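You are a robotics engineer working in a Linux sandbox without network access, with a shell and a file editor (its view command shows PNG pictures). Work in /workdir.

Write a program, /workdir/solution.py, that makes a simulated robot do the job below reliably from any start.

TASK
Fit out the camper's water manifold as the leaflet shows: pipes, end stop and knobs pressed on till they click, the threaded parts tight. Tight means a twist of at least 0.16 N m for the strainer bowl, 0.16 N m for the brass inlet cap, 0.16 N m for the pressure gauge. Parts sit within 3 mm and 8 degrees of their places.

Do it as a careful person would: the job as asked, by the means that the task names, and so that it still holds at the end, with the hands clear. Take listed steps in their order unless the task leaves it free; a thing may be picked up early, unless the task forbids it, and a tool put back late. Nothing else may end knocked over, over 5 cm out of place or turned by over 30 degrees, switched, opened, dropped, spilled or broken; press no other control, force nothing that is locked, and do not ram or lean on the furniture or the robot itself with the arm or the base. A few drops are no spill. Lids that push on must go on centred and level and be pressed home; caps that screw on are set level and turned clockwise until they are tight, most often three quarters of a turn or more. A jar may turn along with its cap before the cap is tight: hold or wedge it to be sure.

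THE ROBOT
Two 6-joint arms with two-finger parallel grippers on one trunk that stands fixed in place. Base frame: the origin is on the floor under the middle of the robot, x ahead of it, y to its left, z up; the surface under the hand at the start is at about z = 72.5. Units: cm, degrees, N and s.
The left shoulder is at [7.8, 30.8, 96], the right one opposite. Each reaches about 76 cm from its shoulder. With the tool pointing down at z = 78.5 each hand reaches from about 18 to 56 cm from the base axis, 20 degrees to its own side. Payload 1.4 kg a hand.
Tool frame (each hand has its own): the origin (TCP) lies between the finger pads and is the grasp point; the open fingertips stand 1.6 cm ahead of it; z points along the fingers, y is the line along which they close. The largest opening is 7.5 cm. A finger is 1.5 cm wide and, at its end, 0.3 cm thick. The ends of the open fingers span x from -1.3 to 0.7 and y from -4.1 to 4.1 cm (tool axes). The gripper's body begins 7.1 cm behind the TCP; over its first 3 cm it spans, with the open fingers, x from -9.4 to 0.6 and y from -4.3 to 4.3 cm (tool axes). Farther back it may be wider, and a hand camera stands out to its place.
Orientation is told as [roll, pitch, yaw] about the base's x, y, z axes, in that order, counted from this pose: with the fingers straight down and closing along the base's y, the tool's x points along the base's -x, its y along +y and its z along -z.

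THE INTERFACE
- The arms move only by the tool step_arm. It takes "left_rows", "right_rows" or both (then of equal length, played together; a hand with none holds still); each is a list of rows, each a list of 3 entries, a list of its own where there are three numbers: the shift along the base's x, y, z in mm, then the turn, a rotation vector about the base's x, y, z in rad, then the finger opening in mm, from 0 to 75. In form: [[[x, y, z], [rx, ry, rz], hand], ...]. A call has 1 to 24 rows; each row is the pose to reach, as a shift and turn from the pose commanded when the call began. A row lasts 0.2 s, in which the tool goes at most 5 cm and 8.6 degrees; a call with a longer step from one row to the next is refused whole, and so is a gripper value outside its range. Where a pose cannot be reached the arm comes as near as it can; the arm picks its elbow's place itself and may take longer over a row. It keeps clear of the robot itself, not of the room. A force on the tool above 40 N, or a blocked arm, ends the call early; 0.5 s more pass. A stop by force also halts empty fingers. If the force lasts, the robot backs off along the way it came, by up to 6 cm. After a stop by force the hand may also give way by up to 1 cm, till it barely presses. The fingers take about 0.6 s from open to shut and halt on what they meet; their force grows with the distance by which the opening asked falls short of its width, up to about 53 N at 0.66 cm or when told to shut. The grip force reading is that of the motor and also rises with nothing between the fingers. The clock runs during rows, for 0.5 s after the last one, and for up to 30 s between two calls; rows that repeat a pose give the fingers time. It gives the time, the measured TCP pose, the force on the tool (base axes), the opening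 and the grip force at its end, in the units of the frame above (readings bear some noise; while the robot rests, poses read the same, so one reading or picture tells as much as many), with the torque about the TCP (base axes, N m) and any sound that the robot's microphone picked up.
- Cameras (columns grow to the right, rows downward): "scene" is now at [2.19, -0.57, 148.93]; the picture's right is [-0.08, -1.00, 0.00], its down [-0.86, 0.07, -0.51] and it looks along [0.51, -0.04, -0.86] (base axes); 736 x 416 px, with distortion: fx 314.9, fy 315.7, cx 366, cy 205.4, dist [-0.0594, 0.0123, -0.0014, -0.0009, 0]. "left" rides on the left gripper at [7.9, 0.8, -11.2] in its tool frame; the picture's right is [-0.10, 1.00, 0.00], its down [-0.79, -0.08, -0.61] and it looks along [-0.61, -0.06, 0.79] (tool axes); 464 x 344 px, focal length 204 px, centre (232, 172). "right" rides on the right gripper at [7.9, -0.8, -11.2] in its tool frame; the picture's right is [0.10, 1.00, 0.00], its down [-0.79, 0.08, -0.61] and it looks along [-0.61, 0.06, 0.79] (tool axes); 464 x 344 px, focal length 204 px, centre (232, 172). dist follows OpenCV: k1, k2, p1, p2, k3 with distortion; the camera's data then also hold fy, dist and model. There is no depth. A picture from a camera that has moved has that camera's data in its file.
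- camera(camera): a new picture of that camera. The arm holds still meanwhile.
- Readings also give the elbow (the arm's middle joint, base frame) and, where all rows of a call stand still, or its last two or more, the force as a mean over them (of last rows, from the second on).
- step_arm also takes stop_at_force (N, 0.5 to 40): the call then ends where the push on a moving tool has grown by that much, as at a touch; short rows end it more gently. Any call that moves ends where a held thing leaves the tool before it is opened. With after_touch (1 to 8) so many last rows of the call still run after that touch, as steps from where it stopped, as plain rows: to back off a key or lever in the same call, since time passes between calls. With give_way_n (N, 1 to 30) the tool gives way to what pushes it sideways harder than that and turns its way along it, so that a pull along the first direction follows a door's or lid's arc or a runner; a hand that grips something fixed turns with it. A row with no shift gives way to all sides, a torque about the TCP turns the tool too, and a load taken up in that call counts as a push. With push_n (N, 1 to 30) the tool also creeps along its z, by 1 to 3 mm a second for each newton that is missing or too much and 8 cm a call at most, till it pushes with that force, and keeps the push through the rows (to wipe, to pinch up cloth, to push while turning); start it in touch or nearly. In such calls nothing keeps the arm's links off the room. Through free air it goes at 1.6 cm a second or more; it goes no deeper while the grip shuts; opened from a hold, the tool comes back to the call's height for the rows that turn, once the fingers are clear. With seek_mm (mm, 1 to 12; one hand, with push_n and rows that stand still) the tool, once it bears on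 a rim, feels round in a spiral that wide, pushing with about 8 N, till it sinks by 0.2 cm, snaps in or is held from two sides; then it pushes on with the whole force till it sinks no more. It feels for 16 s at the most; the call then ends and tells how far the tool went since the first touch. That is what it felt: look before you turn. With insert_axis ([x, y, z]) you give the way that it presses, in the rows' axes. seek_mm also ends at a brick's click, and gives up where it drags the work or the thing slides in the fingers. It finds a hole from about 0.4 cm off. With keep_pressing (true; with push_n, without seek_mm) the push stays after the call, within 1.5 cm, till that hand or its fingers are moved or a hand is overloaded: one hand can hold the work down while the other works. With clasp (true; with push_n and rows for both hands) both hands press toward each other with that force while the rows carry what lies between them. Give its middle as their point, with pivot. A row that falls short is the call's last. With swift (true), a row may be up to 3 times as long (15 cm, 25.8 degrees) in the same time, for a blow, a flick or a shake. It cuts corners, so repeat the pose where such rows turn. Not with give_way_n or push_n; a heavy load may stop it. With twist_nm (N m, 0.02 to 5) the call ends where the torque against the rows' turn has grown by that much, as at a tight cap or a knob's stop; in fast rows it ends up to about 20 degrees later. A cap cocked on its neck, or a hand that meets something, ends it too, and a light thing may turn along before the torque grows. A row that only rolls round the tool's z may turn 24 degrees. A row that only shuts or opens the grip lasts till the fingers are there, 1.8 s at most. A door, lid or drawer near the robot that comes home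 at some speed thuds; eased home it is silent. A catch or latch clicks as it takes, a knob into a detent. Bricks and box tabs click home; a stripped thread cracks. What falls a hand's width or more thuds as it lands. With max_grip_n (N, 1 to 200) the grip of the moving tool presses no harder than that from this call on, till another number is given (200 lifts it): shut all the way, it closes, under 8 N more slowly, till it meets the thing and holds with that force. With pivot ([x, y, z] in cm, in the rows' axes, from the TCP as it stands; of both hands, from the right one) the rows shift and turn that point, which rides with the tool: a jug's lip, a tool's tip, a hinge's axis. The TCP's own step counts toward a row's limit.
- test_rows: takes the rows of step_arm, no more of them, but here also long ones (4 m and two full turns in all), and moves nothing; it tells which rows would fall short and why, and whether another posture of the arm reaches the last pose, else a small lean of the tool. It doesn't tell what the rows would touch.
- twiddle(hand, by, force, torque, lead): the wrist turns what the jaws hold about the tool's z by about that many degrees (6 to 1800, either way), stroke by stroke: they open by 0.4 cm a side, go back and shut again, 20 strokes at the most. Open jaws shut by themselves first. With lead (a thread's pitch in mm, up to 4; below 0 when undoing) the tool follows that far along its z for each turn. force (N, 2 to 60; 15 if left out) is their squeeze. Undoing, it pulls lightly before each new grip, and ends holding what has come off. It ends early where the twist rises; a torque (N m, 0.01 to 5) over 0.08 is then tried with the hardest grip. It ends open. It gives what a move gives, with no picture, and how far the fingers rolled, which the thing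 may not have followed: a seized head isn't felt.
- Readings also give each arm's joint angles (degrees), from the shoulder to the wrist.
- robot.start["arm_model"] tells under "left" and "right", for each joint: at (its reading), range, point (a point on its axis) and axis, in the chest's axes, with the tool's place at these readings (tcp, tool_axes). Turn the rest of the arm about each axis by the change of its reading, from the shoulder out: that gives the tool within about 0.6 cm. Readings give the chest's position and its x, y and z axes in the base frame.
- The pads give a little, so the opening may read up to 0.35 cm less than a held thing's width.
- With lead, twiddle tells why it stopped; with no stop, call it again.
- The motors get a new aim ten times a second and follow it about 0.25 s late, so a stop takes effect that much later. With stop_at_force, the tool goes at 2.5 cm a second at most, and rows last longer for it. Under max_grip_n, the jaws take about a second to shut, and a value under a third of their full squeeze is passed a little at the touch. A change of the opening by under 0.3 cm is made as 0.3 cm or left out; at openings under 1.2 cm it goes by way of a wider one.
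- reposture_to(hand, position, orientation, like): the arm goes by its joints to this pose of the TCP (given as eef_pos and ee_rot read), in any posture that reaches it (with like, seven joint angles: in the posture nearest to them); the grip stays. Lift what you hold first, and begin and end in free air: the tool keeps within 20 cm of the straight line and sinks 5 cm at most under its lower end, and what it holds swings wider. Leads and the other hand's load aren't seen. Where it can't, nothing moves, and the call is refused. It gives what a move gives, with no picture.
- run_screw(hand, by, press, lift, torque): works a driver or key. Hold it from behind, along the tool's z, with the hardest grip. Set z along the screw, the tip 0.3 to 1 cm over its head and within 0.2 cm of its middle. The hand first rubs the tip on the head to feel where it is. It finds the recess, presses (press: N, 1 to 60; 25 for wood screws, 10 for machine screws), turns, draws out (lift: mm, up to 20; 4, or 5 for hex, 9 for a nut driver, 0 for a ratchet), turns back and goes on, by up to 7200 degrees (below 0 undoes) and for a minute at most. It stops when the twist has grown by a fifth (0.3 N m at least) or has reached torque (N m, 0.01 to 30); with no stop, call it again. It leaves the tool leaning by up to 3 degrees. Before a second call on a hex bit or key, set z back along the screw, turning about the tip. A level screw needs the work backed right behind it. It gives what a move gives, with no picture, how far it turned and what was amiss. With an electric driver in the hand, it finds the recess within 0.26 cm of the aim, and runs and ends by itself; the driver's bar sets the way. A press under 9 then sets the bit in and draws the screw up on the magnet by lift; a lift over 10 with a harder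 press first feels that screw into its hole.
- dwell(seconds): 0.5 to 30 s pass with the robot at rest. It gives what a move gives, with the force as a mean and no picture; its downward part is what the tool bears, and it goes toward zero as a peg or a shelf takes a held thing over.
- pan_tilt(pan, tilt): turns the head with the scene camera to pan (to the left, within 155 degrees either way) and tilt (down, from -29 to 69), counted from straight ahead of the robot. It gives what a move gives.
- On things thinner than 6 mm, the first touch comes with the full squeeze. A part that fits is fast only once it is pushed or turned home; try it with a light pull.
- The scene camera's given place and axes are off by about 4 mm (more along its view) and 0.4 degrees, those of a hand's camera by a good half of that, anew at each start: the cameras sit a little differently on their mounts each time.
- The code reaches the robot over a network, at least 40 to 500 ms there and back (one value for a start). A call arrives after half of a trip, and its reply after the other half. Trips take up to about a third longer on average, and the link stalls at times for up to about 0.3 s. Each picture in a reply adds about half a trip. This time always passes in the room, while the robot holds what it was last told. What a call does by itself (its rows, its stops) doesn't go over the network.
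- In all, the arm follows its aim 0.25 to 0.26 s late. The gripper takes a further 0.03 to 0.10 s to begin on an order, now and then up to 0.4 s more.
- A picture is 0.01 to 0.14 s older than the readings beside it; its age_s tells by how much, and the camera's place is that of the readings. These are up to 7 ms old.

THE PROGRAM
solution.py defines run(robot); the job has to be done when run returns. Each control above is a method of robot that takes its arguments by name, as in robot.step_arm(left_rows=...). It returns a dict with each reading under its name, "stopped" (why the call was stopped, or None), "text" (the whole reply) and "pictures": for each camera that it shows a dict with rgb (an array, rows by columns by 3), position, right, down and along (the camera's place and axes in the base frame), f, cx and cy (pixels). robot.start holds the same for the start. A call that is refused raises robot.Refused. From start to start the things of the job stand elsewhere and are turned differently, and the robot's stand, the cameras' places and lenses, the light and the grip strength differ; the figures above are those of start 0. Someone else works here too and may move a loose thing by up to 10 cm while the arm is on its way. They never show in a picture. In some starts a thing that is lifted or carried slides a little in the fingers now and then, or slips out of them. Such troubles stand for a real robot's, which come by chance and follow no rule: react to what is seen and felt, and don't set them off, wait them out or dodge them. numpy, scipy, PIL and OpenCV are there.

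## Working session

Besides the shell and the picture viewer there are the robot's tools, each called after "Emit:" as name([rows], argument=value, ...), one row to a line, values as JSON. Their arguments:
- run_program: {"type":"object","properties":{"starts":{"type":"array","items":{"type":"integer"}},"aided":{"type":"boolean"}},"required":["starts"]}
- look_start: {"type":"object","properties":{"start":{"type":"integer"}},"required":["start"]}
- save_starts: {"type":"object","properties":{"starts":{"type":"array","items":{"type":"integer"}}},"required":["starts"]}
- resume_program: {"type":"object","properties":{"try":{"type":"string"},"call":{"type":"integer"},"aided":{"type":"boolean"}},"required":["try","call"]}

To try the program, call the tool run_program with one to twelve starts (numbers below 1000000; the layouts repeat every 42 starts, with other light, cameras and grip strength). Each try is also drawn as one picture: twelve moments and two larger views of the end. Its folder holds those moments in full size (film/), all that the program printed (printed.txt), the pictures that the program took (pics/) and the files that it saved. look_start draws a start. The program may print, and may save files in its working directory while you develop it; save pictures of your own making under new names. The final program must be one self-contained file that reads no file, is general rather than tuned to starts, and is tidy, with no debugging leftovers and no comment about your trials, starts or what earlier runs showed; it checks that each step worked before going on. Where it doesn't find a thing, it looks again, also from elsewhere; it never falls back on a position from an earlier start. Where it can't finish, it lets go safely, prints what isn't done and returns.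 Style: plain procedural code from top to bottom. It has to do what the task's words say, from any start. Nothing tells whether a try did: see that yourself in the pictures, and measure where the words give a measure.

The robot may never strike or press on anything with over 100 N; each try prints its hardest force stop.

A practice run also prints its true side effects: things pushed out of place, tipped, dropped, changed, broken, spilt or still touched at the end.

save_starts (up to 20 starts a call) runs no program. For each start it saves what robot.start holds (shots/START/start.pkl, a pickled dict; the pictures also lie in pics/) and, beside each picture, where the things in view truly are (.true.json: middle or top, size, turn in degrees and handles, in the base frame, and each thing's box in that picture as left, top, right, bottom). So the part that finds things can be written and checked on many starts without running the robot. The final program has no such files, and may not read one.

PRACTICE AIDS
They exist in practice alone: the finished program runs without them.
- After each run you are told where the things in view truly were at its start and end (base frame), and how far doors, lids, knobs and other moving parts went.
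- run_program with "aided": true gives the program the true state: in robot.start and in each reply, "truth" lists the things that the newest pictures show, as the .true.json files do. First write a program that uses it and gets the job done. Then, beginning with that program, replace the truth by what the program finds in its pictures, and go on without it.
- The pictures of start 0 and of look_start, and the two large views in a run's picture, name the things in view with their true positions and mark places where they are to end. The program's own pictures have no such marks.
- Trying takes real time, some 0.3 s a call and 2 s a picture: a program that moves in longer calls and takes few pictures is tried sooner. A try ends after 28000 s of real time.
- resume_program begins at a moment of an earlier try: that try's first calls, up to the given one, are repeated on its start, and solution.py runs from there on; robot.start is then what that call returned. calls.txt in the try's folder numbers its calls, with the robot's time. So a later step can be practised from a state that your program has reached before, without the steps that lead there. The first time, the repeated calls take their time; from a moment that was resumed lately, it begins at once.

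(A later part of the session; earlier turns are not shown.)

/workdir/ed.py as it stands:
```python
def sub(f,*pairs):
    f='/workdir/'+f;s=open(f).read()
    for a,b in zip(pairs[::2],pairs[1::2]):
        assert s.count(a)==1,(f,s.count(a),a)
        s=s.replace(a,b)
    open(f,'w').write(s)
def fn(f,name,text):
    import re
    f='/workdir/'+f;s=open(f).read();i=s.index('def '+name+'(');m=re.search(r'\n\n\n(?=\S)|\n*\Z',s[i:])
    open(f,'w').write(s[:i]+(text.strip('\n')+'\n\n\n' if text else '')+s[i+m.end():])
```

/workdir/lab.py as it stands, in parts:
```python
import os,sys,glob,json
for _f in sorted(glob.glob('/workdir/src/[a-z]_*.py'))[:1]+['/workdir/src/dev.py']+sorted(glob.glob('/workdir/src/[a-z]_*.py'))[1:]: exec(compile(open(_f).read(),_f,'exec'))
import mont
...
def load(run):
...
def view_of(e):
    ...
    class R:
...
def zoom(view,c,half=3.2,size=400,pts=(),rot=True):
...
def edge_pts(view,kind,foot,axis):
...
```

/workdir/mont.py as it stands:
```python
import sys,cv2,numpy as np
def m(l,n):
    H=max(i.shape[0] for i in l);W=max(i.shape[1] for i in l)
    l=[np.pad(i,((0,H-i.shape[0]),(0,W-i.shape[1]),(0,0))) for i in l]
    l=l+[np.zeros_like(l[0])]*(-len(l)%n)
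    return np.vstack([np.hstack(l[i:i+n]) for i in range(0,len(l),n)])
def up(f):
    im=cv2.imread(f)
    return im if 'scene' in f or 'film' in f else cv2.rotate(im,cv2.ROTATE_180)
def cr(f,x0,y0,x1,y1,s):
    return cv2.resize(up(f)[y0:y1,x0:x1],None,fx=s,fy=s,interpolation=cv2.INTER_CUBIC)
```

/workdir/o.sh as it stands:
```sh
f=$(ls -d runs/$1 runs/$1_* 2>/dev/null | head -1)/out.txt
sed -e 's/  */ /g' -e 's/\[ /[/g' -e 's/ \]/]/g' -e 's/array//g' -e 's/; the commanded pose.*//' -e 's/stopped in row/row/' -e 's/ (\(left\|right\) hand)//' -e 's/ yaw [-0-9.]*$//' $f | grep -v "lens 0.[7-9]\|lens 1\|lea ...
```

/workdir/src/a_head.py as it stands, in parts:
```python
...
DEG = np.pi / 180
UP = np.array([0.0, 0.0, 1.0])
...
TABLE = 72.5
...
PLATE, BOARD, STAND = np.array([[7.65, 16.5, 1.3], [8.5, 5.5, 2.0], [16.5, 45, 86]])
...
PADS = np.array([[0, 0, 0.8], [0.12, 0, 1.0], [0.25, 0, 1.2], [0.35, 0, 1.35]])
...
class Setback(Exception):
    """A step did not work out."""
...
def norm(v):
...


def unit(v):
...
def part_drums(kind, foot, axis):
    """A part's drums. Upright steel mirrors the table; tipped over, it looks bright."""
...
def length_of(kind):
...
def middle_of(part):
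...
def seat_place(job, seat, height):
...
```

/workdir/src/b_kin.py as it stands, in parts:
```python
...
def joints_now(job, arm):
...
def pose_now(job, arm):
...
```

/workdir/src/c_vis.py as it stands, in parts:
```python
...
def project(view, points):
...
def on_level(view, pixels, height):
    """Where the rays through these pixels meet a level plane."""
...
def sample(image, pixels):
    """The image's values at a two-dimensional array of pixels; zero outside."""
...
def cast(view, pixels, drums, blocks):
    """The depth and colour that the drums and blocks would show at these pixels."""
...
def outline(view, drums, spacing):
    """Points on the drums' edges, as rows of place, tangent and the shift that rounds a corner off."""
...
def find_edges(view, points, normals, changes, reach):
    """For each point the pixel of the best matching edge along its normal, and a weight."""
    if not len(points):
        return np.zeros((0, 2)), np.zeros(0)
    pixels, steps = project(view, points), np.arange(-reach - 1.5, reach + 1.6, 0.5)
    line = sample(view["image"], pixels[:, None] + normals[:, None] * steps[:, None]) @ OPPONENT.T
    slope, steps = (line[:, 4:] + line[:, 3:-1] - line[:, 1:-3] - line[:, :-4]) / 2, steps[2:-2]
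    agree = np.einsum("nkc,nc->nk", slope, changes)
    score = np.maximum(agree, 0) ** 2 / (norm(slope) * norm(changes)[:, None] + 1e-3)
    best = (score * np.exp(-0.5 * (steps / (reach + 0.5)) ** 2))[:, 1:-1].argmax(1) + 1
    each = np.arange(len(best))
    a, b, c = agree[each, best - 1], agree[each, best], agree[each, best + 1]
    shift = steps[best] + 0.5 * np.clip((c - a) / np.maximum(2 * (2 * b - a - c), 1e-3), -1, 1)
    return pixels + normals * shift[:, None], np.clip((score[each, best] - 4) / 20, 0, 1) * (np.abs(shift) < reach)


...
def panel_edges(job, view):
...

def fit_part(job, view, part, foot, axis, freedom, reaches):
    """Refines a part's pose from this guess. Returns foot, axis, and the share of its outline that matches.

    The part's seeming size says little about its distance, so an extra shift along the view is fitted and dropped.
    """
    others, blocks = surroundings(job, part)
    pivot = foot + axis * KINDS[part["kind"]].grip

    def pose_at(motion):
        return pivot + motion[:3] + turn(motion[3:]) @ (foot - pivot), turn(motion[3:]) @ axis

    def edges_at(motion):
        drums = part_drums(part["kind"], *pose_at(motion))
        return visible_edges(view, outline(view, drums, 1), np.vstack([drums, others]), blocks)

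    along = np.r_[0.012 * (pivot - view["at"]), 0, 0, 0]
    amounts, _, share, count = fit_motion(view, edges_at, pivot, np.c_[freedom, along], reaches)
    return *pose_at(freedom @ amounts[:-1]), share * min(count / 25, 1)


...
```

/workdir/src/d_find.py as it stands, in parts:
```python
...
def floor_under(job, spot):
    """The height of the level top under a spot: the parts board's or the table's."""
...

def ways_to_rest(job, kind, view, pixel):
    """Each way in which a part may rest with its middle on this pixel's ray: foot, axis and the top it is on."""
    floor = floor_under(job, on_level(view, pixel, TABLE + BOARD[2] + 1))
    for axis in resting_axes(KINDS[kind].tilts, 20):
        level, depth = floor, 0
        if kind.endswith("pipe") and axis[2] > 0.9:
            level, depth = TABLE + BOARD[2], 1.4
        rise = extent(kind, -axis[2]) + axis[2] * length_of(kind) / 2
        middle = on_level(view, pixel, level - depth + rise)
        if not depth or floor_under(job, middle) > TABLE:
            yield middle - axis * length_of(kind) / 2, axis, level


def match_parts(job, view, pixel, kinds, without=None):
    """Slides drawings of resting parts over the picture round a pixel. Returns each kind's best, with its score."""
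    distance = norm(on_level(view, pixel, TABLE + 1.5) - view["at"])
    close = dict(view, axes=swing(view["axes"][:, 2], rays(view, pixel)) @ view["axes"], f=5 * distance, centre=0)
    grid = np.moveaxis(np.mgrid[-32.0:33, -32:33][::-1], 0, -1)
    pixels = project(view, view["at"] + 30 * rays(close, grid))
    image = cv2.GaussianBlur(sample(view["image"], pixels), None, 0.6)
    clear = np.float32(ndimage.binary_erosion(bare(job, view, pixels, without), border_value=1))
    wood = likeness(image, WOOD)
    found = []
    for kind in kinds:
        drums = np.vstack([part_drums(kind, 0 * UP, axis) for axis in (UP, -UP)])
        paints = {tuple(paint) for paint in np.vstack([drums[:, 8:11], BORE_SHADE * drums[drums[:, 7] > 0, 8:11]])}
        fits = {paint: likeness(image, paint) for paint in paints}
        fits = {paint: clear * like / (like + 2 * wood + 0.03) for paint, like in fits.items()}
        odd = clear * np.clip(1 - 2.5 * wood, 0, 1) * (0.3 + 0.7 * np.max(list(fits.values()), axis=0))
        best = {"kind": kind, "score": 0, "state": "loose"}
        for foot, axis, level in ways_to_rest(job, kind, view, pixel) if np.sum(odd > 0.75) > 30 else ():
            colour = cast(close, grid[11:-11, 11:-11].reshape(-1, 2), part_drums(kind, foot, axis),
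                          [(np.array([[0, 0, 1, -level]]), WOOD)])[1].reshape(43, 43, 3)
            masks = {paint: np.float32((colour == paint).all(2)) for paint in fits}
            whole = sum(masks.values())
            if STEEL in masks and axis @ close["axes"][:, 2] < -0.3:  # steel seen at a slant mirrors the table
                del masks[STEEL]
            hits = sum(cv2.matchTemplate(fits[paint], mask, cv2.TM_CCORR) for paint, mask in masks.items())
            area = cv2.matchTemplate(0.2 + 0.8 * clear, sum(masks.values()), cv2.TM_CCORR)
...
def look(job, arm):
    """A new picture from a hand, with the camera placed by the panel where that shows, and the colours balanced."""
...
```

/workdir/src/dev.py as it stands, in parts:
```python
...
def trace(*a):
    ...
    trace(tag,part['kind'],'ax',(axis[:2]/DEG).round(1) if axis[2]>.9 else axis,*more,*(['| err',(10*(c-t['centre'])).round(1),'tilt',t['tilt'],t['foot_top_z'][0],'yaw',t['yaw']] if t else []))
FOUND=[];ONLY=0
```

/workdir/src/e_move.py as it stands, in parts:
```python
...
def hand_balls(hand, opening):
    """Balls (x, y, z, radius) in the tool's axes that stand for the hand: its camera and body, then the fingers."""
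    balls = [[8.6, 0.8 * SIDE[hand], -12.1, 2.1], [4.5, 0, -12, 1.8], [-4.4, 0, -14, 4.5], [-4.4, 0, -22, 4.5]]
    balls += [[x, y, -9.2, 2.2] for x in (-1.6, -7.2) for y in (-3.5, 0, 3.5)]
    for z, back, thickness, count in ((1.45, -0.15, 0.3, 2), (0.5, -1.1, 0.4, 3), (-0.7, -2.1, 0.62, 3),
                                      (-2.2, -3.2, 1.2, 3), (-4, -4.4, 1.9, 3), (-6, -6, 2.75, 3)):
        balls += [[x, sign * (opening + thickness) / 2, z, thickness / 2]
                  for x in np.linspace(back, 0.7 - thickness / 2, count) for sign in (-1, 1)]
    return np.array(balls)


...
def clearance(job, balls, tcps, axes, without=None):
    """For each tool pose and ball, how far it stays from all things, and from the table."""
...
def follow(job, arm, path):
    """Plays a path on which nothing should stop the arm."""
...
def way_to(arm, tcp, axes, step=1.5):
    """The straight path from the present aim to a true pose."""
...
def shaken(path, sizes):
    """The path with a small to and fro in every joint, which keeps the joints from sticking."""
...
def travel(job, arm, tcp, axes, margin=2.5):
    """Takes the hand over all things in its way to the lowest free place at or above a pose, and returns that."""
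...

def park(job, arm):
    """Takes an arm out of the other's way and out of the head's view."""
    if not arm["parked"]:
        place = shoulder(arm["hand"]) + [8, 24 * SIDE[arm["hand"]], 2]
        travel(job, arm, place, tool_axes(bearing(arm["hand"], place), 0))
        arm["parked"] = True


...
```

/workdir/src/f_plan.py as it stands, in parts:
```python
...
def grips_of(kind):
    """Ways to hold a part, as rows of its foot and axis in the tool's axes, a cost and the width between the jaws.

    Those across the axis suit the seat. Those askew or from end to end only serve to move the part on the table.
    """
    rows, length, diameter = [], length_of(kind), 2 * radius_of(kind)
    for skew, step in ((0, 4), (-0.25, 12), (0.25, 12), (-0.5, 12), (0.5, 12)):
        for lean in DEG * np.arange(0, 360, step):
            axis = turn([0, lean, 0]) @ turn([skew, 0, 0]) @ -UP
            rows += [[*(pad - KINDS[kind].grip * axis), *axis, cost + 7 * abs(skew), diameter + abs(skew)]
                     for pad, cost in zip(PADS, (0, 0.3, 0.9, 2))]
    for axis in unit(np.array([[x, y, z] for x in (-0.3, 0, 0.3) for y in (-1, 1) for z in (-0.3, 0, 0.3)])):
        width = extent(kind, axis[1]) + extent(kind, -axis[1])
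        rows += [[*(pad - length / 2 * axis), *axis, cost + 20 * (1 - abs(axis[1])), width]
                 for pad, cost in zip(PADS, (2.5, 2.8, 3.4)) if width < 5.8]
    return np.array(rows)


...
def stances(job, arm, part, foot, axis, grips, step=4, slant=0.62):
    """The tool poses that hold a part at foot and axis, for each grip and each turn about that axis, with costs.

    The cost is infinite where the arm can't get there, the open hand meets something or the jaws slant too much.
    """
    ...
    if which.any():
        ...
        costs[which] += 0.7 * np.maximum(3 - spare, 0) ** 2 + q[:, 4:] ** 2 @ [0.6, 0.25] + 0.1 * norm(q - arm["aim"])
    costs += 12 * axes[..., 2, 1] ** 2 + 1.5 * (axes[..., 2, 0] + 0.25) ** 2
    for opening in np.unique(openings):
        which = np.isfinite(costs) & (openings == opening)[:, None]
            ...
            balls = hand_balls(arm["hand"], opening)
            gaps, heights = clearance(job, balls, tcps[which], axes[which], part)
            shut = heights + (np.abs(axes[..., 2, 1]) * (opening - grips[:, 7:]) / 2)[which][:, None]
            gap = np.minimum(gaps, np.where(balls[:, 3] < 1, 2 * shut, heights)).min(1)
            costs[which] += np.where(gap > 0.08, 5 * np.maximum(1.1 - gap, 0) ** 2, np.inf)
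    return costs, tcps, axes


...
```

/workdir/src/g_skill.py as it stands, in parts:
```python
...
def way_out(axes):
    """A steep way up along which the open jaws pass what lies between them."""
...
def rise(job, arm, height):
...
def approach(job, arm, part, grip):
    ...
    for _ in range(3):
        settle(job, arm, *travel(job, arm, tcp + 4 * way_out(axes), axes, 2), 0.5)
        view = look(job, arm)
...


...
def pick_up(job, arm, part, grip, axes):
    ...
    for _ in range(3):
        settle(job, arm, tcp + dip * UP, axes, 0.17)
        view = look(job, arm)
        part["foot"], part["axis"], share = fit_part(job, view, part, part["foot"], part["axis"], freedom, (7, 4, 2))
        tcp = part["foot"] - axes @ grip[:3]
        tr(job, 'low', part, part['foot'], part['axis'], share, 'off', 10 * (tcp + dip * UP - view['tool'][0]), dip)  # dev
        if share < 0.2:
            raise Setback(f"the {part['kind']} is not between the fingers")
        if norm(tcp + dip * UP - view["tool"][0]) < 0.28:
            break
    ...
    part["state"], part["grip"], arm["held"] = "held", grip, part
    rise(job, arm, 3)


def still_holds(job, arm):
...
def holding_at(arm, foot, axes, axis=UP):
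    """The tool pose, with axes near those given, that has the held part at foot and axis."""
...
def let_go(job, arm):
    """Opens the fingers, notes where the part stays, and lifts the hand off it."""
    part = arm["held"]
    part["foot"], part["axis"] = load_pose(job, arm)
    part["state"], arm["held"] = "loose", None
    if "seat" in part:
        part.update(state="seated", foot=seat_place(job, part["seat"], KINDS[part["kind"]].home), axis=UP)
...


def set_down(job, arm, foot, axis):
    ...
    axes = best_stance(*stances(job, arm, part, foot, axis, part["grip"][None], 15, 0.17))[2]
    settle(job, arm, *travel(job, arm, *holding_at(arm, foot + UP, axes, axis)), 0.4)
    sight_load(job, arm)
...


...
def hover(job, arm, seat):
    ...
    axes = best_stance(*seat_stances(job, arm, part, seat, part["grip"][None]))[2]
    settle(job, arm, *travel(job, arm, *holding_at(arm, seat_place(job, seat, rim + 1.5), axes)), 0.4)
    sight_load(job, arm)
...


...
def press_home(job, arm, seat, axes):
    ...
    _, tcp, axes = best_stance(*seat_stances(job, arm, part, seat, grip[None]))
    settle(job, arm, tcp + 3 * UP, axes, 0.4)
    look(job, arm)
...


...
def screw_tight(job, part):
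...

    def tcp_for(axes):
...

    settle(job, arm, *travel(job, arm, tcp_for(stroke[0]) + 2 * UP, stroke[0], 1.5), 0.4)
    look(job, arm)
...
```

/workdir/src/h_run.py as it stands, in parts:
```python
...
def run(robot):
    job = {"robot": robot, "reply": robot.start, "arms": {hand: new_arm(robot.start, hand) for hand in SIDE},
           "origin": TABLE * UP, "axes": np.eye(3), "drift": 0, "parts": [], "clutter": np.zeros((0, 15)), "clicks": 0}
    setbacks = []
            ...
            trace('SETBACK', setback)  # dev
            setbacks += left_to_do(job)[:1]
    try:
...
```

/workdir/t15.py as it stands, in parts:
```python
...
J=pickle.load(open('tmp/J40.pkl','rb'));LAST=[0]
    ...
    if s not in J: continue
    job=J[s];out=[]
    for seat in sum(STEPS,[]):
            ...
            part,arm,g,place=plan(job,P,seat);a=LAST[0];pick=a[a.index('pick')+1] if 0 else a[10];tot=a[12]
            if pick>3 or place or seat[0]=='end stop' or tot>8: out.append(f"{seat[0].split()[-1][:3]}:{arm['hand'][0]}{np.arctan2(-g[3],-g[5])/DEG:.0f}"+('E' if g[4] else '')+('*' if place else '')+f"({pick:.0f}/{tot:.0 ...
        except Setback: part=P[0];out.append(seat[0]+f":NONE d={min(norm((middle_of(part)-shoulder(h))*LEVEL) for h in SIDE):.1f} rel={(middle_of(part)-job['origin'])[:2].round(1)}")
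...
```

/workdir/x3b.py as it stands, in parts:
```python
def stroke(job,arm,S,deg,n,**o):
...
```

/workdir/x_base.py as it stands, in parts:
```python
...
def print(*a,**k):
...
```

View /workdir/tmp/a.png

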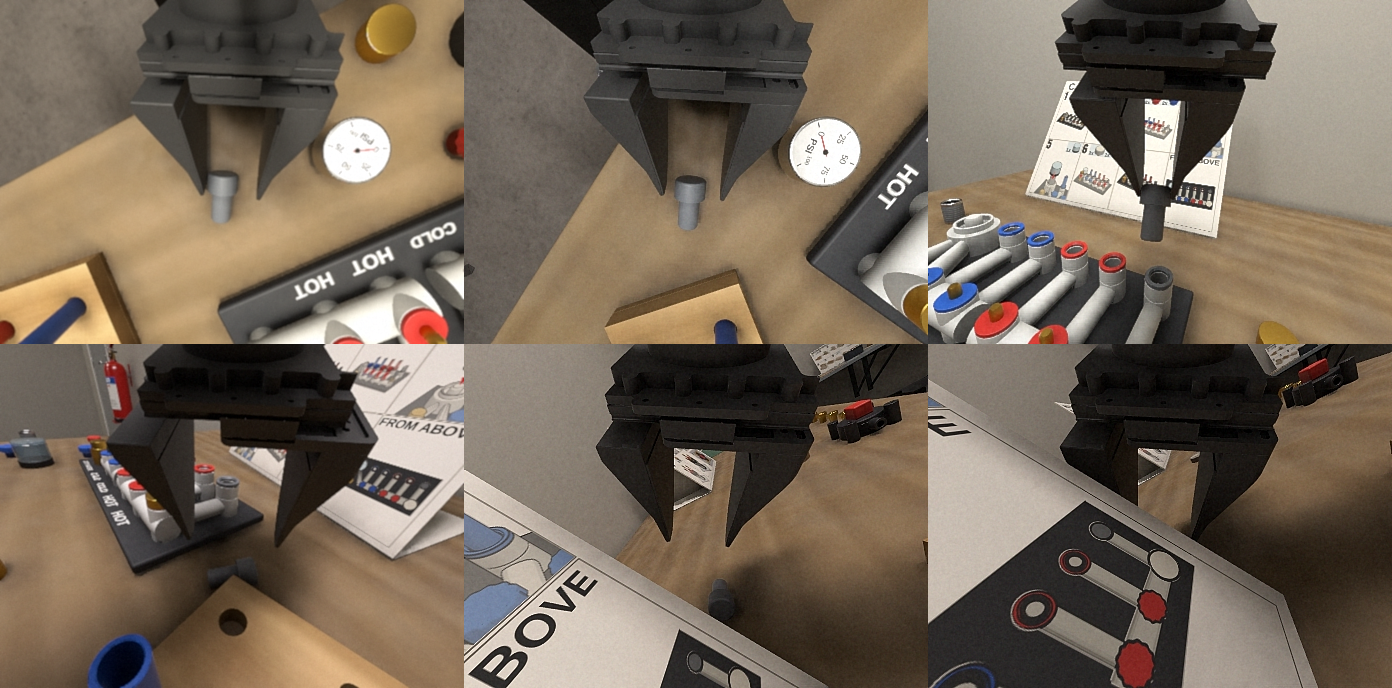

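```bash
cd /workdir && export OMP_NUM_THREADS=1 && python - <<'E'
from ed import *
G='src/g_skill.py';M='src/e_move.py';P='src/f_plan.py'
sub(M,'''    for z, back, thickness''','''    balls += [[-8.6, y, -5.8, 1.05] for y in (-3.3, -1.1, 1.1, 3.3)]
    for z, back, thickness''')
fn(M,'settle','''
def settle(job, arm, tcp, axes, within=0.12, tries=2, free=False):
    """Moves to a true pose nearby and shakes the joints' friction out. Returns by how much the tool misses it.

    A large miss is put down to the aim only in free air, since elsewhere the hand may rest on something.
    """
    for count in range(tries):
        way = way_to(arm, tcp, axes)
        follow(job, arm, np.vstack([way, shaken([way[-1]] * 17, np.linspace(2.6, 0.6, 17))]))
        miss = norm((pose_now(job, arm)[0] - tcp) * [1, 1, 0.5])
        trust = min(0.4, 0.1 / miss) if arm["aim known"] and not (free and count) else 1
        arm["aim"], arm["aim known"] = way[-1] + trust * (joints_now(job, arm) - way[-1]), True
        trace('  settle', 10 * (pose_now(job, arm)[0] - tcp), trust, way[-1][2] / DEG) if miss > .45 else 0  # dev
        if miss < within:
            break
    return miss
''')
sub(M,'''def park(''','''def go_over(job, arm, tcp, axes, margin=2.0):
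    settle(job, arm, *travel(job, arm, tcp, axes, margin), 0.4, 3, free=True)


def park(''')
sub(G,'settle(job, arm, *travel(job, arm, tcp + 4 * way_out(axes), axes, 2), 0.5)','job["trying"] = [(tcp, axes)]\n        go_over(job, arm, tcp + 4 * way_out(axes), axes)',
'settle(job, arm, *travel(job, arm, *holding_at(arm, foot + UP, axes, axis)), 0.4)','go_over(job, arm, *holding_at(arm, foot + UP, axes, axis))',
'settle(job, arm, *travel(job, arm, *holding_at(arm, seat_place(job, seat, rim + 1.5), axes)), 0.4)','go_over(job, arm, *holding_at(arm, seat_place(job, seat, rim + 1.5), axes), 2.5)',
'settle(job, arm, *travel(job, arm, tcp_for(stroke[0]) + 2 * UP, stroke[0], 1.5), 0.4)','go_over(job, arm, tcp_for(stroke[0]) + 2 * UP, stroke[0])',
'settle(job, arm, tcp + 3 * UP, axes, 0.4)','go_over(job, arm, tcp + 2 * UP, axes)',
'''        settle(job, arm, tcp + dip * UP, axes, 0.17)
        view = look(job, arm)
        part["foot"], part["axis"], share = fit_part(job, view, part, part["foot"], part["axis"], freedom, (7, 4, 2))
''','''        if settle(job, arm, tcp + dip * UP, axes, 0.17, 3) > 0.45:
            raise Setback(f"the hand does not get down to the {part['kind']}")
        view = look(job, arm)
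        foot, axis, share = fit_part(job, view, part, part["foot"], part["axis"], freedom, (7, 4, 2))
        if share > 0.25:
            part["foot"], part["axis"] = foot, axis
''','''        if share < 0.2:
            raise Setback(f"the {part['kind']} is not between the fingers")
''','',
'''    rise(job, arm, 3)
''','''    rise(job, arm, 3)
    job["trying"] = []
''')
sub('src/h_run.py','"clicks": 0}','"clicks": 0,\n           "trying": [], "failed": []}',
'''            setbacks += left''','''            job["failed"], job["trying"] = job["failed"] + job["trying"], []
            setbacks += left''',
'''        part = arm["held"]
        if part and not still''','''        part = arm["held"]
        if not part and pose_now(job, arm)[0][2] < TABLE + 10:
            rise(job, arm, 4)
        elif part and not still''')
sub(P,'''cost + 7 * abs(skew), diameter + abs(skew)]
                     for pad, cost in zip(PADS, (0, 0.3, 0.9, 2))]''','''cost + 7 * abs(skew), diameter + abs(skew)]
                     for pad, cost in zip(PADS, np.array([0, 0.25, 0.9, 2.3]) * (1 + 2 * axis[0] ** 2))]''',
'(2.5, 2.8, 3.4)','(2, 2.3, 2.9)',
'''            gaps, heights = clearance(job, balls, tcps[which], axes[which], part)
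''','''            gaps, heights = clearance(job, balls, tcps[which], axes[which], part)
            sight = np.c_[np.linspace(PADS[0], arm["lens"], 6)[1:5], np.zeros(4)]
            hidden = np.clip(1.2 - clearance(job, sight, tcps[which], axes[which], part)[0].min(1), 0, 1.5)
''','''5 * np.maximum(1.1 - gap, 0) ** 2, np.inf)''','''5 * np.maximum(1.1 - gap, 0) ** 2, np.inf) + 2 * hidden ** 2''',
'''    for opening in np.unique''','''    for tcp, failed in job["failed"]:
        costs += 6 * np.exp(-(norm(tcps - tcp) / 4) ** 2 - 4 * ((axes - failed) ** 2).sum((-2, -1)))
    for opening in np.unique''',
'1.5 * (axes[..., 2, 0] + 0.25) ** 2','2.5 * (axes[..., 2, 0] + 0.1) ** 2')
D='src/d_find.py'
sub(D,'''def ways_to_rest(job, kind, view, pixel):''','''def ways_to_rest(job, kind, view, pixel, floor):''',
'''    floor = floor_under(job, on_level(view, pixel, TABLE + BOARD[2] + 1))
''','',
'''    found = []
    for kind in kinds:''','''    floor = floor_under(job, middle_of(without) if without else on_level(view, pixel, TABLE + BOARD[2] + 0.5))
    found = []
    for kind in kinds:''','ways_to_rest(job, kind, view, pixel) if','ways_to_rest(job, kind, view, pixel, floor) if')
sub('t15.py','job=J[s];','job=J[s];job["failed"]=[];')
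E
for s in 24 18 11 0; do sh o.sh 019_start$s | cut -c1-150 | grep -v "^\[[0-9]\]\|^\[1[0-9]\]\|heard" | sed -e 's/(.end stop., 4.0, -13.5)//' -e 's/end stop//' -e 's/ from.*to/ to/'; echo; done
```

```text
[23] PLAN  right phi -84 y 0.0 pad 2.0 pick 11.11 total 22.69 to (([40.62, -4.06, 73.26]), ([-0.86, -0.5 , 0
[26] sight  ax [-0.53 0.84 0.15] 0.75 0.74 | err [-2.2 5.1 0.1] tilt 81 71.9
[28] settle [0.7 0.96 6.16]
[30] low  ax [-0.56 0.81 0.16] 0.73 off [1.08 1.13 -0.17] 0.34 | err [-1.9 5.5 -0.2] tilt 81 71.9
[36] settle [-3.03 -1.07 -5.47]
[38] load  ax [-0.85 -0.5 0.16] 0.76 slid [-1.04 -0.11 0.9] | err [-1.1 4.2 -1.] tilt 82 75.7
[41] PLAN  right phi -32 y 0.0 pad 0.3 pick 0.98 total 5.19 to None
[44] sight  ax [-0.88 -0.45 0.15] 0.64 0.94 | err [-0.8 5.4 0.2] tilt 81 71.7
[47] low  ax [-0.89 -0.44 0.15] 0.35 off [-8.37 -6.14 2.16] 0 | err [-9.2 0.4 4.4] tilt 81 71.7
[49] low  ax [-0.89 -0.43 0.15] 0.29 off [-4.76 -3.75 0.85] 0 | err [-14.2 -2.6 7.1] tilt 81 71.7
[52] low  ax [-0.89 -0.43 0.15] 0.28 off [-1.68 -2.67 0.49] 0 | err [-16.6 -4. 8.4] tilt 81 71.7
[53] grasp 0.0 2.24
[54] SETBACK the fingers did not get hold of the 
[57] PLAN  right phi -32 y 0.0 pad 0.3 pick 1.37 total 5.63 to None
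[61] sight  ax [-0.89 -0.42 0.14] 0.67 0.93 | err [-0.2 4.6 0.3] tilt 81 71.7
[64] low  ax [-0.89 -0.42 0.14] 0.42 off [0.84 -0.63 -1.28] 0 | err [-0.5 4.6 0.3] tilt 81 71.7
[70] load  ax [0.2 0.6] 1.0 slid [-0.42 0.22 2.33] | err [0.3 5.4 -3.5] tilt 0 82.5
[72] load  ax [-0. 0.2] 1.0 slid [-0.36 0.19 2.34] | err [-0.6 5.5 -3.8] tilt 0 78.9
[75] entered 2 [0.93 -0.52 -9.38]
[85] pressed 25.0 1 [-3.69 -2.25 -12.89] [1.5, -0.2, 21.2]
[89] SITS  ax [-0. 0.1] 1.0 [-0.02 0.36 -0.66] | err [-1.3 5.3 -0.8] tilt 0 76.1

[20] PLAN  right phi -180 y 1.0 pad 3.4 pick 10.1 total 23.99 to (([38.94, -9.62, 73.26]), ([-0.5 , 0.86, 
[23] settle [-6.91 0.46 -1.71]
[24] settle [-6.72 -1.83 -4.62]
[25] SETBACK the  is not where it was seen
[28] PLAN  right phi -180 y 1.0 pad 3.4 pick 10.17 total 24.41 to (([38.94, -9.62, 73.26]), ([-0.5 , 0.86,
[32] sight  ax [-0.28 0.95 0.14] 0.61 0.44 | err [-18.9 -6.2 0.] tilt 81 71.9
[34] settle [-2.22 0.87 -6.89]
[35] sight  ax [-0.04 0.99 0.15] 0.55 0.32 | err [-27.6 -5. -0.1] tilt 81 71.9
[37] settle [1.1 -0.7 6.73]
[39] low  ax [-0.16 0.98 0.15] 0.69 off [23.66 5.08 -6.02] 0.12 | err [-6. 0.3 -7.8] tilt 81 71.9
[42] low  ax [-0.17 0.97 0.15] 0.6 off [3.12 -0.09 -2.11] 0.12 | err [-2.2 0.5 -9.5] tilt 81 71.9
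[44] low  ax [-0.18 0.97 0.15] 0.62 off [0.87 0.7 -0.57] 0.12 | err [-1.2 1.6 -9.8] tilt 81 71.9
[52] load  ax [-0.57 0.77 0.27] 0.95 slid [-3.75 0.41 3.13] | err [0.1 -1.3 -2.1] tilt 79 82.4
[56] PLAN  right phi 40 y 0.0 pad 0.3 pick 2.29 total 5.97 to None
[60] sight  ax [-0.44 0.88 0.14] 0.79 0.88 | err [-0.1 1.5 -0.7] tilt 81 71.8
[62] settle [0.19 0.25 9.54]
[63] settle [0.38 0.43 9.6]
[64] low  ax [-0.44 0.89 0.15] 0.81 off [-0.24 -0.79 -8.62] 0 | err [0. 1.5 -0.1] tilt 81 71.8
[65] settle [1.05 1.26 8.33]
[66] settle [2.04 2.24 7.33]
[67] low  ax [-0.44 0.89 0.16] 0.84 off [-2.2 -1.87 -7.18] 0 | err [-0.3 2.4 -0.4] tilt 81 71.8
[68] settle [2.9 2. 6.8]
[69] settle [2.7 2.4 6.7]
[70] low  ax [-0.44 0.88 0.18] 0.85 off [-3.11 -2.93 -6.52] 0 | err [-1. 2.6 -0.7] tilt 81 71.8
[75] settle [-10.87 -10.59 -52.11]
[76] settle [1.13 1.28 6.26]
[77] load  ax [-3.2 -2.4] 0.91 slid [1.82 0.59 2.54] | err [-0.2 1. -1.1] tilt 2 85.4
[79] load  ax [-1.2 -0.7] 0.89 slid [0.01 -0.04 -0.2] | err [-1.9 0.6 -0.6] tilt 4 78.6
[82] entered 2 [0.48 -0.18 -11.94]
[90] pressed 20.0 1 [-7.78 -2.83 -8.67] [0.4, 0.3, 20.0]
[94] SITS  ax [0.4 -1.4] 0.89 [-0.47 0.57 -0.07] | err [-1.7 -0.1 -0.2] tilt 0 76.1

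[22] PLAN  right phi 120 y 0.25 pad 3.75 pick 14.75 total 28.89 to (([37.06, -31.38, 73.26]), ([0.5 , -0.86,
[25] sight  ax [0.96 -0.24 0.14] 0.71 0.36 | err [2.7 1.7 0.3] tilt 81 71.9
[28] low  ax [0.96 -0.22 0.15] 0.54 off [0.88 1.03 -3.61] 0.42 | err [2.3 1.9 -1.1] tilt 81 71.9
[31] low  ax [0.97 -0.22 0.15] 0.52 off [-2.47 1.18 -1.92] 0.42 | err [1.5 2.1 -0.8] tilt 81 71.9
[34] low  ax [0.97 -0.22 0.15] 0.49 off [-1.37 0.5 -1.81] 0.42 | err [1.4 2. -0.6] tilt 81 71.9
[41] load  ax [0.51 -0.85 0.07] 0.81 slid [0.61 -0.9 -0.04] | err [-1.2 -1.5 0.4] tilt 85 76.5
[44] PLAN  right phi 48 y 0.0 pad 0.3 pick 1.82 total 7.09 to None
[47] sight  ax [0.54 -0.83 0.14] 0.8 0.9 | err [-3.5 2. -0.8] tilt 81 71.8
[50] low  ax [0.54 -0.83 0.14] 0.84 off [1.04 0.2 -0.39] 0 | err [-3.3 2.3 -1.5] tilt 81 71.8
[56] load  ax [-3. -1.5] 0.97 slid [-1.82 0.47 1.82] | err [1.6 3. -0.2] tilt 1 81.8
[59] load  ax [-0.4 -0.2] 0.97 slid [-1.55 0.38 1.78] | err [1.7 3.6 -1.] tilt 2 78.9
[68] entered 8 [-0.74 0.84 -10.]
[77] pressed 22.5 1 [-7.96 -4.5 -11.16] [-2.0, 0.5, 18.0]
[81] SITS  ax [-0.7 -0.4] 0.94 [0.72 0.5 -0.8] | err [0.1 2.5 -0.9] tilt 0 76.1

[21] PLAN  right phi -60 y 0.0 pad 0.3 pick 0.7 total 12.0 to (([32.94, 19.62, 73.26]), ([-0.5 , -0.86, 0.
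[24] sight  ax [-0.95 0.28 0.14] 0.68 0.43 | err [-11.5 -3.2 0.2] tilt 81 71.9
[28] low  ax [-0.95 0.28 0.14] 0.36 off [0.38 0.24 -1.08] 0 | err [-11.6 -4.1 -1.5] tilt 81 71.9
[33] settle [-2.16 -1.46 -5.47]
[34] load  ax [-0.49 -0.85 0.2] 0.89 slid [0.06 -0.64 1.93] | err [-9.8 -8.4 1.3] tilt 80 75.7
[37] PLAN  right phi -32 y 0.0 pad 0.3 pick 0.83 total 4.72 to None
[40] sight  ax [-0.5 -0.85 0.14] 0.54 0.49 | err [-2.4 6.6 0.4] tilt 81 71.9
[43] sight  ax [-0.47 -0.87 0.15] 0.55 0.57 | err [-5.2 2.1 0.3] tilt 81 71.9
[46] low  ax [-0.5 -0.85 0.16] 0.49 off [-0.63 -2.62 0.33] 0 | err [-7. 0.7 2.4] tilt 81 71.9
[52] load  ax [0.5 -0.6] 0.93 slid [0.41 0.75 1.02] | err [-9. -5.6 -5.4] tilt 3 83.4
[55] load  ax [0.1 -0.] 0.94 slid [0.41 0.86 1.15] | err [-9.7 -5.3 -6.] tilt 3 79.2
[58] entered 2 [0.14 0.76 -11.27]
[72] pressed 35.0 0 [-9.16 2.93 -15.21] [-1.4, 0.8, 32.0]
[87] pressed 17.5 1 [0.15 1.4 -2.39] [1.0, 0.3, 16.9]
[91] SITS  ax [0. -0.] 0.82 [0. -0.26 -0.7] | err [-8.1 -6.8 -0.8] tilt 0 76.1
```

```bash
cd /workdir && export OMP_NUM_THREADS=1 && cat > pv.py <<'E'
from lab import *
# pv.py RUN:n ... : zoom round the TCP with the model's outline of the nearest part
ims=[];half=float(os.environ.get('H',4));size=int(os.environ.get('S',220));C={}
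for a in sys.argv[1:]:
    r,n=a.split(':');n=int(n);L=C[r]=C.get(r) or load(r.replace('_','_start'))
    job,arm,v=view_of(L[n]);tcp,ax=v['tool'];nxt=L[min([k for k in L if k>n] or [n])]['job']
    if arm['held']:
        h=nxt['arms'][arm['hand']]['held'] or arm['held'];f,a=h['in hand'];p=dict(kind=h['kind'],foot=tcp+ax@f,axis=ax@a)
    else: p=min(nxt['parts'],key=lambda p:norm((middle_of(p)-tcp)*[1,1,.3]))
    P=edge_pts(v,p['kind'],p['foot'],p['axis'])
    a=zoom(v,middle_of(p),half,size);cv2.putText(a,f'{r}:{n}',(4,16),0,.5,(0,255,255));ims.append(np.vstack([a,zoom(v,middle_of(p),half,size,[P,panel_edges(job,v)[0]])]))
cv2.imwrite('tmp/a.png',np.hstack(ims))
E
python pv.py 019_24:47 019_24:49 019_18:25 019_18:32 019_18:35 019_11:25
```

```text
Traceback (most recent call last):
  File "/workdir/pv.py", line 9, in <module>
    else: p=min(nxt['parts'],key=lambda p:norm((middle_of(p)-tcp)*[1,1,.3]))
            ~~~^^^^^^^^^^^^^^^^^^^^^^^^^^^^^^^^^^^^^^^^^^^^^^^^^^^^^^^^^^^^^
ValueError: min() iterable argument is empty
```

View /workdir/tmp/a.png

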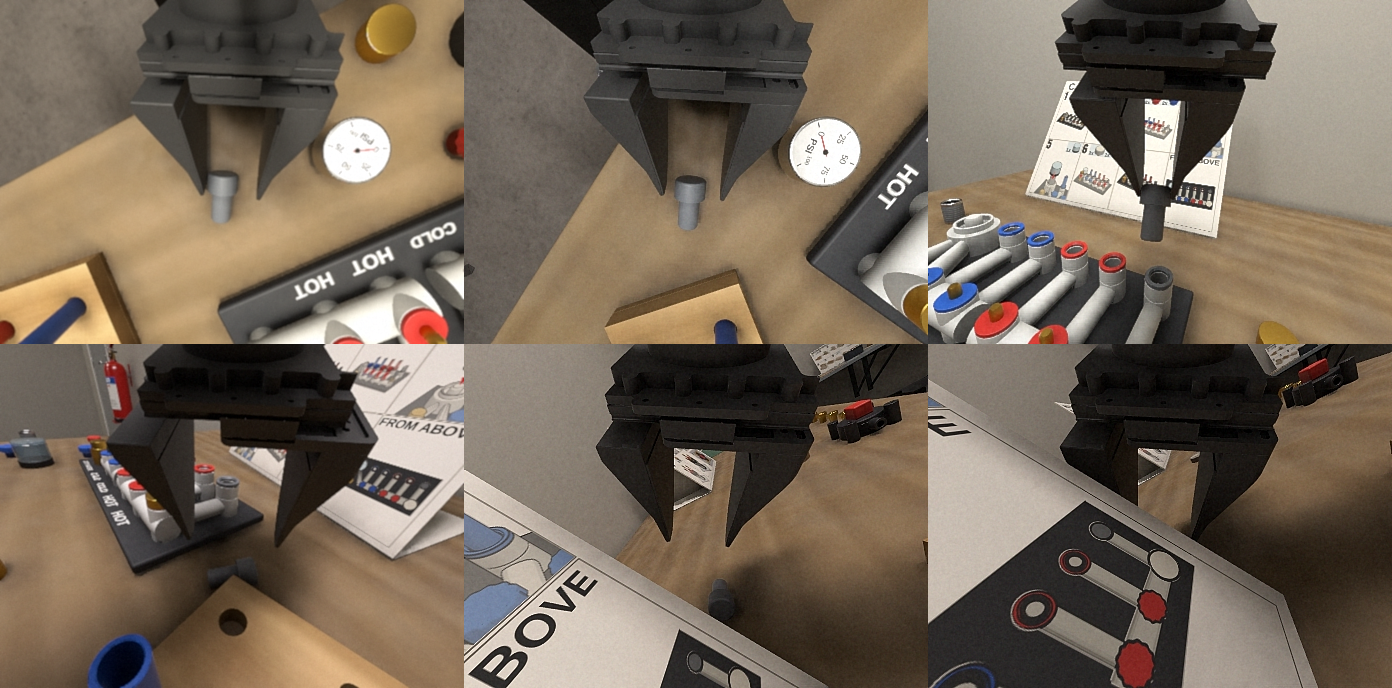

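```bash
cd /workdir && export OMP_NUM_THREADS=1 && sed -i "s/p=min(nxt\['parts'\],/p=min(nxt['parts'] if len(nxt['parts'])>=len(job['parts']) else job['parts'],/" pv.py && rm tmp/a.png; python pv.py 019_24:47 019_24:49 019_18:25 019_18:32 019_18:35 019_11:25
```

```text
(no output)
```

View /workdir/tmp/a.png

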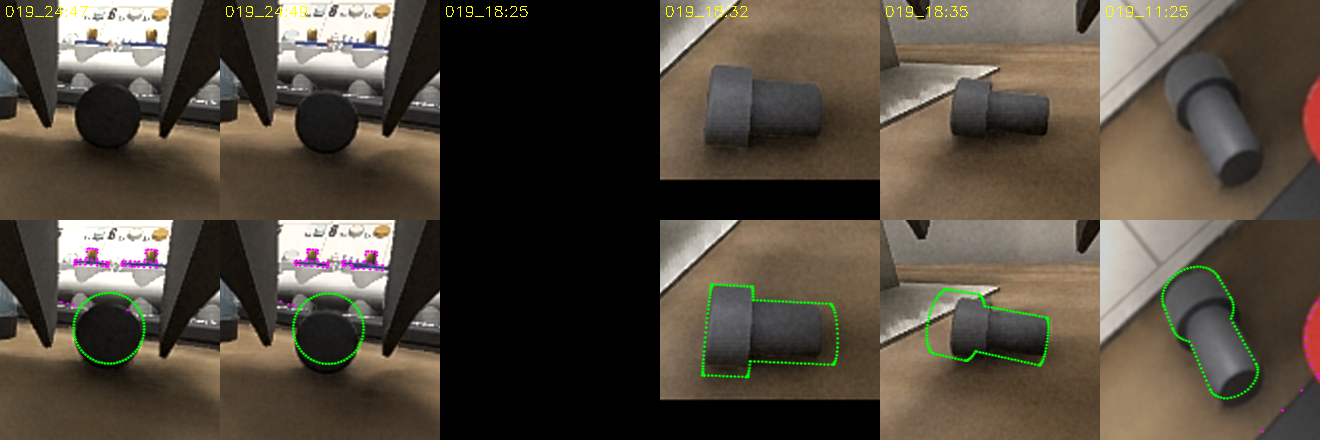

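```bash
cd /workdir && export OMP_NUM_THREADS=1 && python - <<'E'
from ed import *
sub('src/c_vis.py','''def fit_part(job''','''def shading(view, drums, others, blocks):
    """How much brighter than its paint each drum looks in the picture."""
    pixels = project(view, outline(view, drums * np.where(np.arange(15) == 6, 0.7, 1), 2)[:, :3])
    paints = cast(view, pixels, np.vstack([drums, others]), blocks + view["blocks"])[1]
    ratios = sample(view["image"], pixels[:, None])[:, 0].sum(1) / paints.sum(1)
    return np.clip([[np.median(np.r_[ratios[(paints == row[8:11]).all(1)], 1, 1, 1])] for row in drums], 0.3, 1.5)


def fit_part(job''','''        drums = part_drums(part["kind"], *pose_at(motion))
''','''        drums = part_drums(part["kind"], *pose_at(motion))
        drums[:, 8:11] *= shading(view, drums, others, blocks) ** SH[0]
''')
sub('src/dev.py','FOUND=[];','SH=[1];FOUND=[];')
E
cat > t16.py <<'E'
from lab import *
# collects views with a target part
D=[]
for r in sys.argv[2:]:
    L=load(r.replace('_','_start'));last=-9
    for n,e in L.items():
        if e['cam']=='scene' or n<22 or n-last<3: continue
        job,arm,v=view_of(e);tcp,ax=v['tool'];nxt=L[min([k for k in L if k>n] or [n])]['job']
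        if arm['held']:
            own=arm['held'];h=nxt['arms'][arm['hand']]['held'] or own;f,a=h['in hand'];f,a=tcp+ax@f,ax@a
        else:
            i=int(np.argmin([norm((middle_of(p)-tcp)*[1,1,.3]) for p in job['parts']]));own=job['parts'][i]
            p=nxt['parts'][i] if len(nxt['parts'])==len(job['parts']) else own;f,a=p['foot'],p['axis']
            if own['state']=='seated' and n-last<40: continue
        last=n;del job['robot'];v['image']=v['image'].astype(np.float16);D.append((f'{r}:{n}',job,v,own,f,a))
pickle.dump(D,open(sys.argv[1],'wb'));print(len(D))
E
cat > t17.py <<'E'
from lab import *
exec(sys.argv[2]);R={};rng=np.random.default_rng(0);bad=[]
for name,job,v,own,f,a in pickle.load(open(sys.argv[1],'rb')):
    v['image']=v['image'].astype(np.float32);P=[];S=[]
    for k in range(5):
        ff,aa,s=fit_part(job,v,own,f+rng.normal(0,.17,3),a,np.diag([.25,.25,.25,.04,.04,.04]),(6,3,2));m=ff+aa*length_of(own['kind'])/2
        P.append(unit(m-v['at'])*150);S.append(s)
    sc=norm(np.array(P)-np.median(P,0)).max();R.setdefault(own['kind'].split()[-1]+' '+own['state'][0],[]).append((np.median(S),sc))
    if sc>1.5: bad.append(name)
for k,r in sorted(R.items()): r=np.array(r);print(k,len(r),'sh',np.percentile(r[:,0],[10,50]),'sc',np.percentile(r[:,1],[50,90]),end=' | ')
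print(len(bad),*bad[:14])
E
python t16.py tmp/D.pkl 018_14 019_0 019_24 019_18 019_11 019_37 019_27; (python t17.py tmp/D.pkl 'SH[0]=0' > tmp/p1.txt & python t17.py tmp/D.pkl 'SH[0]=1' > tmp/p2.txt; wait); cat tmp/p1.txt; echo; cat tmp/p2.txt
```

```text
126
bowl h 3 sh [0.66 0.82] sc [0.11 0.18] | bowl l 3 sh [0.17 0.85] sc [0.17 1.99] | bowl s 2 sh [0.78 0.78] sc [0.03 0.03] | cap h 2 sh [0.73 0.76] sc [0.02 0.02] | cap l 3 sh [0.15 0.77] sc [0.03 2.27] | cap s 1 sh [0.47 0.47] sc [0.07 0.07] | gauge h 2 sh [0.58 0.61] sc [0.24 0.3 ] | gauge l 2 sh [0.44 0.46] sc [0.12 0.17] | gauge s 3 sh [0.73 0.73] sc [0.11 1.93] | knob h 7 sh [0.42 0.51] sc [0.29 2.4 ] | knob l 9 sh [0.8  0.95] sc [0.04 0.06] | pipe h 7 sh [0.84 0.94] sc [0.11 0.15] | pipe l 9 sh [0.89 0.92] sc [0.19 0.55] | screen h 1 sh [0.73 0.73] sc [0.07 0.07] | screen l 3 sh [0.12 0.59] sc [0.03 1.59] | stop h 12 sh [0.8  0.93] sc [0.11 0.97] | stop l 57 sh [0.34 0.59] sc [0.16 2.02] | 15 018_14:158 018_14:261 018_14:620 019_0:55 019_24:23 019_24:52 019_24:64 019_18:25 019_18:32 019_11:22 019_11:31 019_37:30 019_37:61 019_37:94

bowl h 3 sh [0.66 0.82] sc [0.15 0.17] | bowl l 3 sh [0.12 0.6 ] sc [0.1  1.98] | bowl s 2 sh [0.75 0.76] sc [0.03 0.03] | cap h 2 sh [0.54 0.64] sc [0.56 0.99] | cap l 3 sh [0.09 0.43] sc [0.11 2.29] | cap s 1 sh [0.64 0.64] sc [0.36 0.36] | gauge h 2 sh [0.61 0.67] sc [1.13 1.94] | gauge l 2 sh [0.45 0.5 ] sc [0.1  0.16] | gauge s 3 sh [0.65 0.66] sc [0.15 0.27] | knob h 7 sh [0.55 0.83] sc [0.07 0.56] | knob l 9 sh [0.74 0.91] sc [0.04 0.06] | pipe h 7 sh [0.84 0.94] sc [0.12 0.18] | pipe l 9 sh [0.88 0.92] sc [0.19 0.3 ] | screen h 1 sh [0.74 0.74] sc [0.07 0.07] | screen l 3 sh [0.12 0.59] sc [0.02 1.58] | stop h 12 sh [0.7  0.94] sc [0.1  1.65] | stop l 57 sh [0.09 0.57] sc [0.26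 2.44] | 20 018_14:493 019_0:28 019_0:55 019_24:23 019_24:47 019_24:52 019_18:25 019_18:32 019_18:35 019_11:22 019_11:31 019_11:41 019_37:30 019_37:61
```

```bash
cd /workdir && export OMP_NUM_THREADS=1 && python - <<'E'
from ed import *
sub('src/c_vis.py','''    slope, steps = (line''','''    seen = line[:, -3:].mean(1) - line[:, :3].mean(1)
    changes = unit(unit(changes) + SH[1] * seen / np.maximum(norm(seen), SH[2])[:, None]) * norm(changes)[:, None]
    slope, steps = (line''')
sub('src/dev.py','SH=[1];','SH=[0,0,25];')
sub('t17.py','''    v['image']=v['image'].astype(np.float32);''','''    if name in '018_14:620 019_24:23 019_18:25 019_11:22 019_37:30 019_37:61 019_37:94 018_14:308 018_14:331 018_14:652 018_14:475 019_24:52'.split(): continue
    v['image']=v['image'].astype(np.float32);''',"for k,r in sorted(R.items()): r=np.array(r);print(k,len(r),'sh',np.percentile(r[:,0],[10,50]),'sc',np.percentile(r[:,1],[50,90]),end=' | ')",
"for k,r in sorted(R.items()): r=np.array(r);print(k,'%.0f/%.0f %.1f/%.1f'%(*np.percentile(r[:,0]*100,[10,50]),*np.percentile(r[:,1],[50,90])),end=' | ')")
E
(python t17.py tmp/D.pkl 'SH[:]=0,0,25' > tmp/p1.txt & python t17.py tmp/D.pkl 'SH[:]=0,1,25' > tmp/p2.txt; wait;python t17.py tmp/D.pkl 'SH[:]=0,2,40' > tmp/p3.txt & python t17.py tmp/D.pkl 'SH[:]=.5,1,25' > tmp/p4.txt; wait); cat tmp/p[1-4].txt
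```

```text
bowl h 66/82 0.1/0.2 | bowl l 85/88 0.1/0.2 | bowl s 78/78 0.0/0.0 | cap h 73/75 0.0/0.0 | cap l 15/77 0.0/2.6 | cap s 47/47 0.1/0.1 | gauge h 58/61 0.2/0.3 | gauge l 44/46 0.1/0.2 | gauge s 73/73 0.1/0.1 | knob h 42/51 0.3/2.4 | knob l 80/95 0.0/0.1 | pipe h 84/94 0.1/0.2 | pipe l 89/92 0.2/0.6 | screen h 73/73 0.1/0.1 | screen l 59/60 0.0/0.0 | stop h 79/94 0.1/0.3 | stop l 43/65 0.1/0.4 | 5 018_14:158 018_14:261 019_24:47 019_18:32 019_27:22
bowl h 65/79 0.1/0.2 | bowl l 85/86 0.1/0.2 | bowl s 75/77 0.0/0.0 | cap h 78/83 0.0/0.0 | cap l 16/80 0.0/2.6 | cap s 76/76 0.0/0.0 | gauge h 66/69 0.3/0.3 | gauge l 62/67 0.1/0.2 | gauge s 78/79 0.1/0.1 | knob h 58/77 0.0/2.3 | knob l 85/94 0.0/0.1 | pipe h 90/94 0.1/0.4 | pipe l 84/92 0.2/0.6 | screen h 76/76 0.1/0.1 | screen l 64/64 0.0/0.0 | stop h 84/96 0.1/0.3 | stop l 61/82 0.1/0.6 | 8 018_14:158 018_14:261 019_24:47 019_18:32 019_18:35 019_11:25 019_11:41 019_27:22
bowl h 68/77 0.1/0.2 | bowl l 86/86 0.1/0.2 | bowl s 75/79 0.2/0.4 | cap h 81/85 0.0/0.0 | cap l 16/80 0.0/2.6 | cap s 87/87 0.0/0.0 | gauge h 75/78 0.6/0.6 | gauge l 67/73 0.0/0.0 | gauge s 79/80 0.0/0.1 | knob h 66/77 0.0/2.3 | knob l 87/93 0.0/0.1 | pipe h 86/95 0.1/0.5 | pipe l 85/91 0.2/0.6 | screen h 76/76 0.1/0.1 | screen l 69/70 0.0/0.0 | stop h 84/96 0.1/0.3 | stop l 65/82 0.1/1.1 | 9 018_14:158 018_14:261 019_24:47 019_24:61 019_18:32 019_18:35 019_11:25 019_11:41 019_27:22
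bowl h 65/79 0.1/0.2 | bowl l 85/86 0.1/0.2 | bowl s 77/78 0.0/0.0 | cap h 75/81 0.0/0.0 | cap l 18/90 0.0/2.6 | cap s 79/79 0.0/0.0 | gauge h 73/78 0.6/0.8 | gauge l 55/60 0.1/0.2 | gauge s 77/78 0.1/0.1 | knob h 63/78 0.0/2.3 | knob l 84/94 0.0/0.1 | pipe h 90/95 0.1/0.4 | pipe l 83/91 0.2/0.5 | screen h 77/77 0.1/0.1 | screen l 64/64 0.0/0.0 | stop h 77/94 0.1/0.3 | stop l 24/66 0.2/1.7 | 9 018_14:261 019_24:47 019_18:32 019_18:35 019_11:25 019_11:41 019_27:22 019_27:55 019_27:73
```

```bash
cd /workdir && export OMP_NUM_THREADS=1 && python - <<'E'
from ed import *
sub('src/c_vis.py','''    seen = line[:, -3:].mean(1) - line[:, :3].mean(1)
    changes = unit(unit(changes) + SH[1] * seen / np.maximum(norm(seen), SH[2])[:, None]) * norm(changes)[:, None]
''','','''        drums[:, 8:11] *= shading(view, drums, others, blocks) ** SH[0]
''','')
fn('src/c_vis.py','shading','')
E
H=3.2 python pv.py 018_14:195 018_14:198 018_14:230 018_14:261 018_14:265 018_14:323
```

```text
(no output)
```

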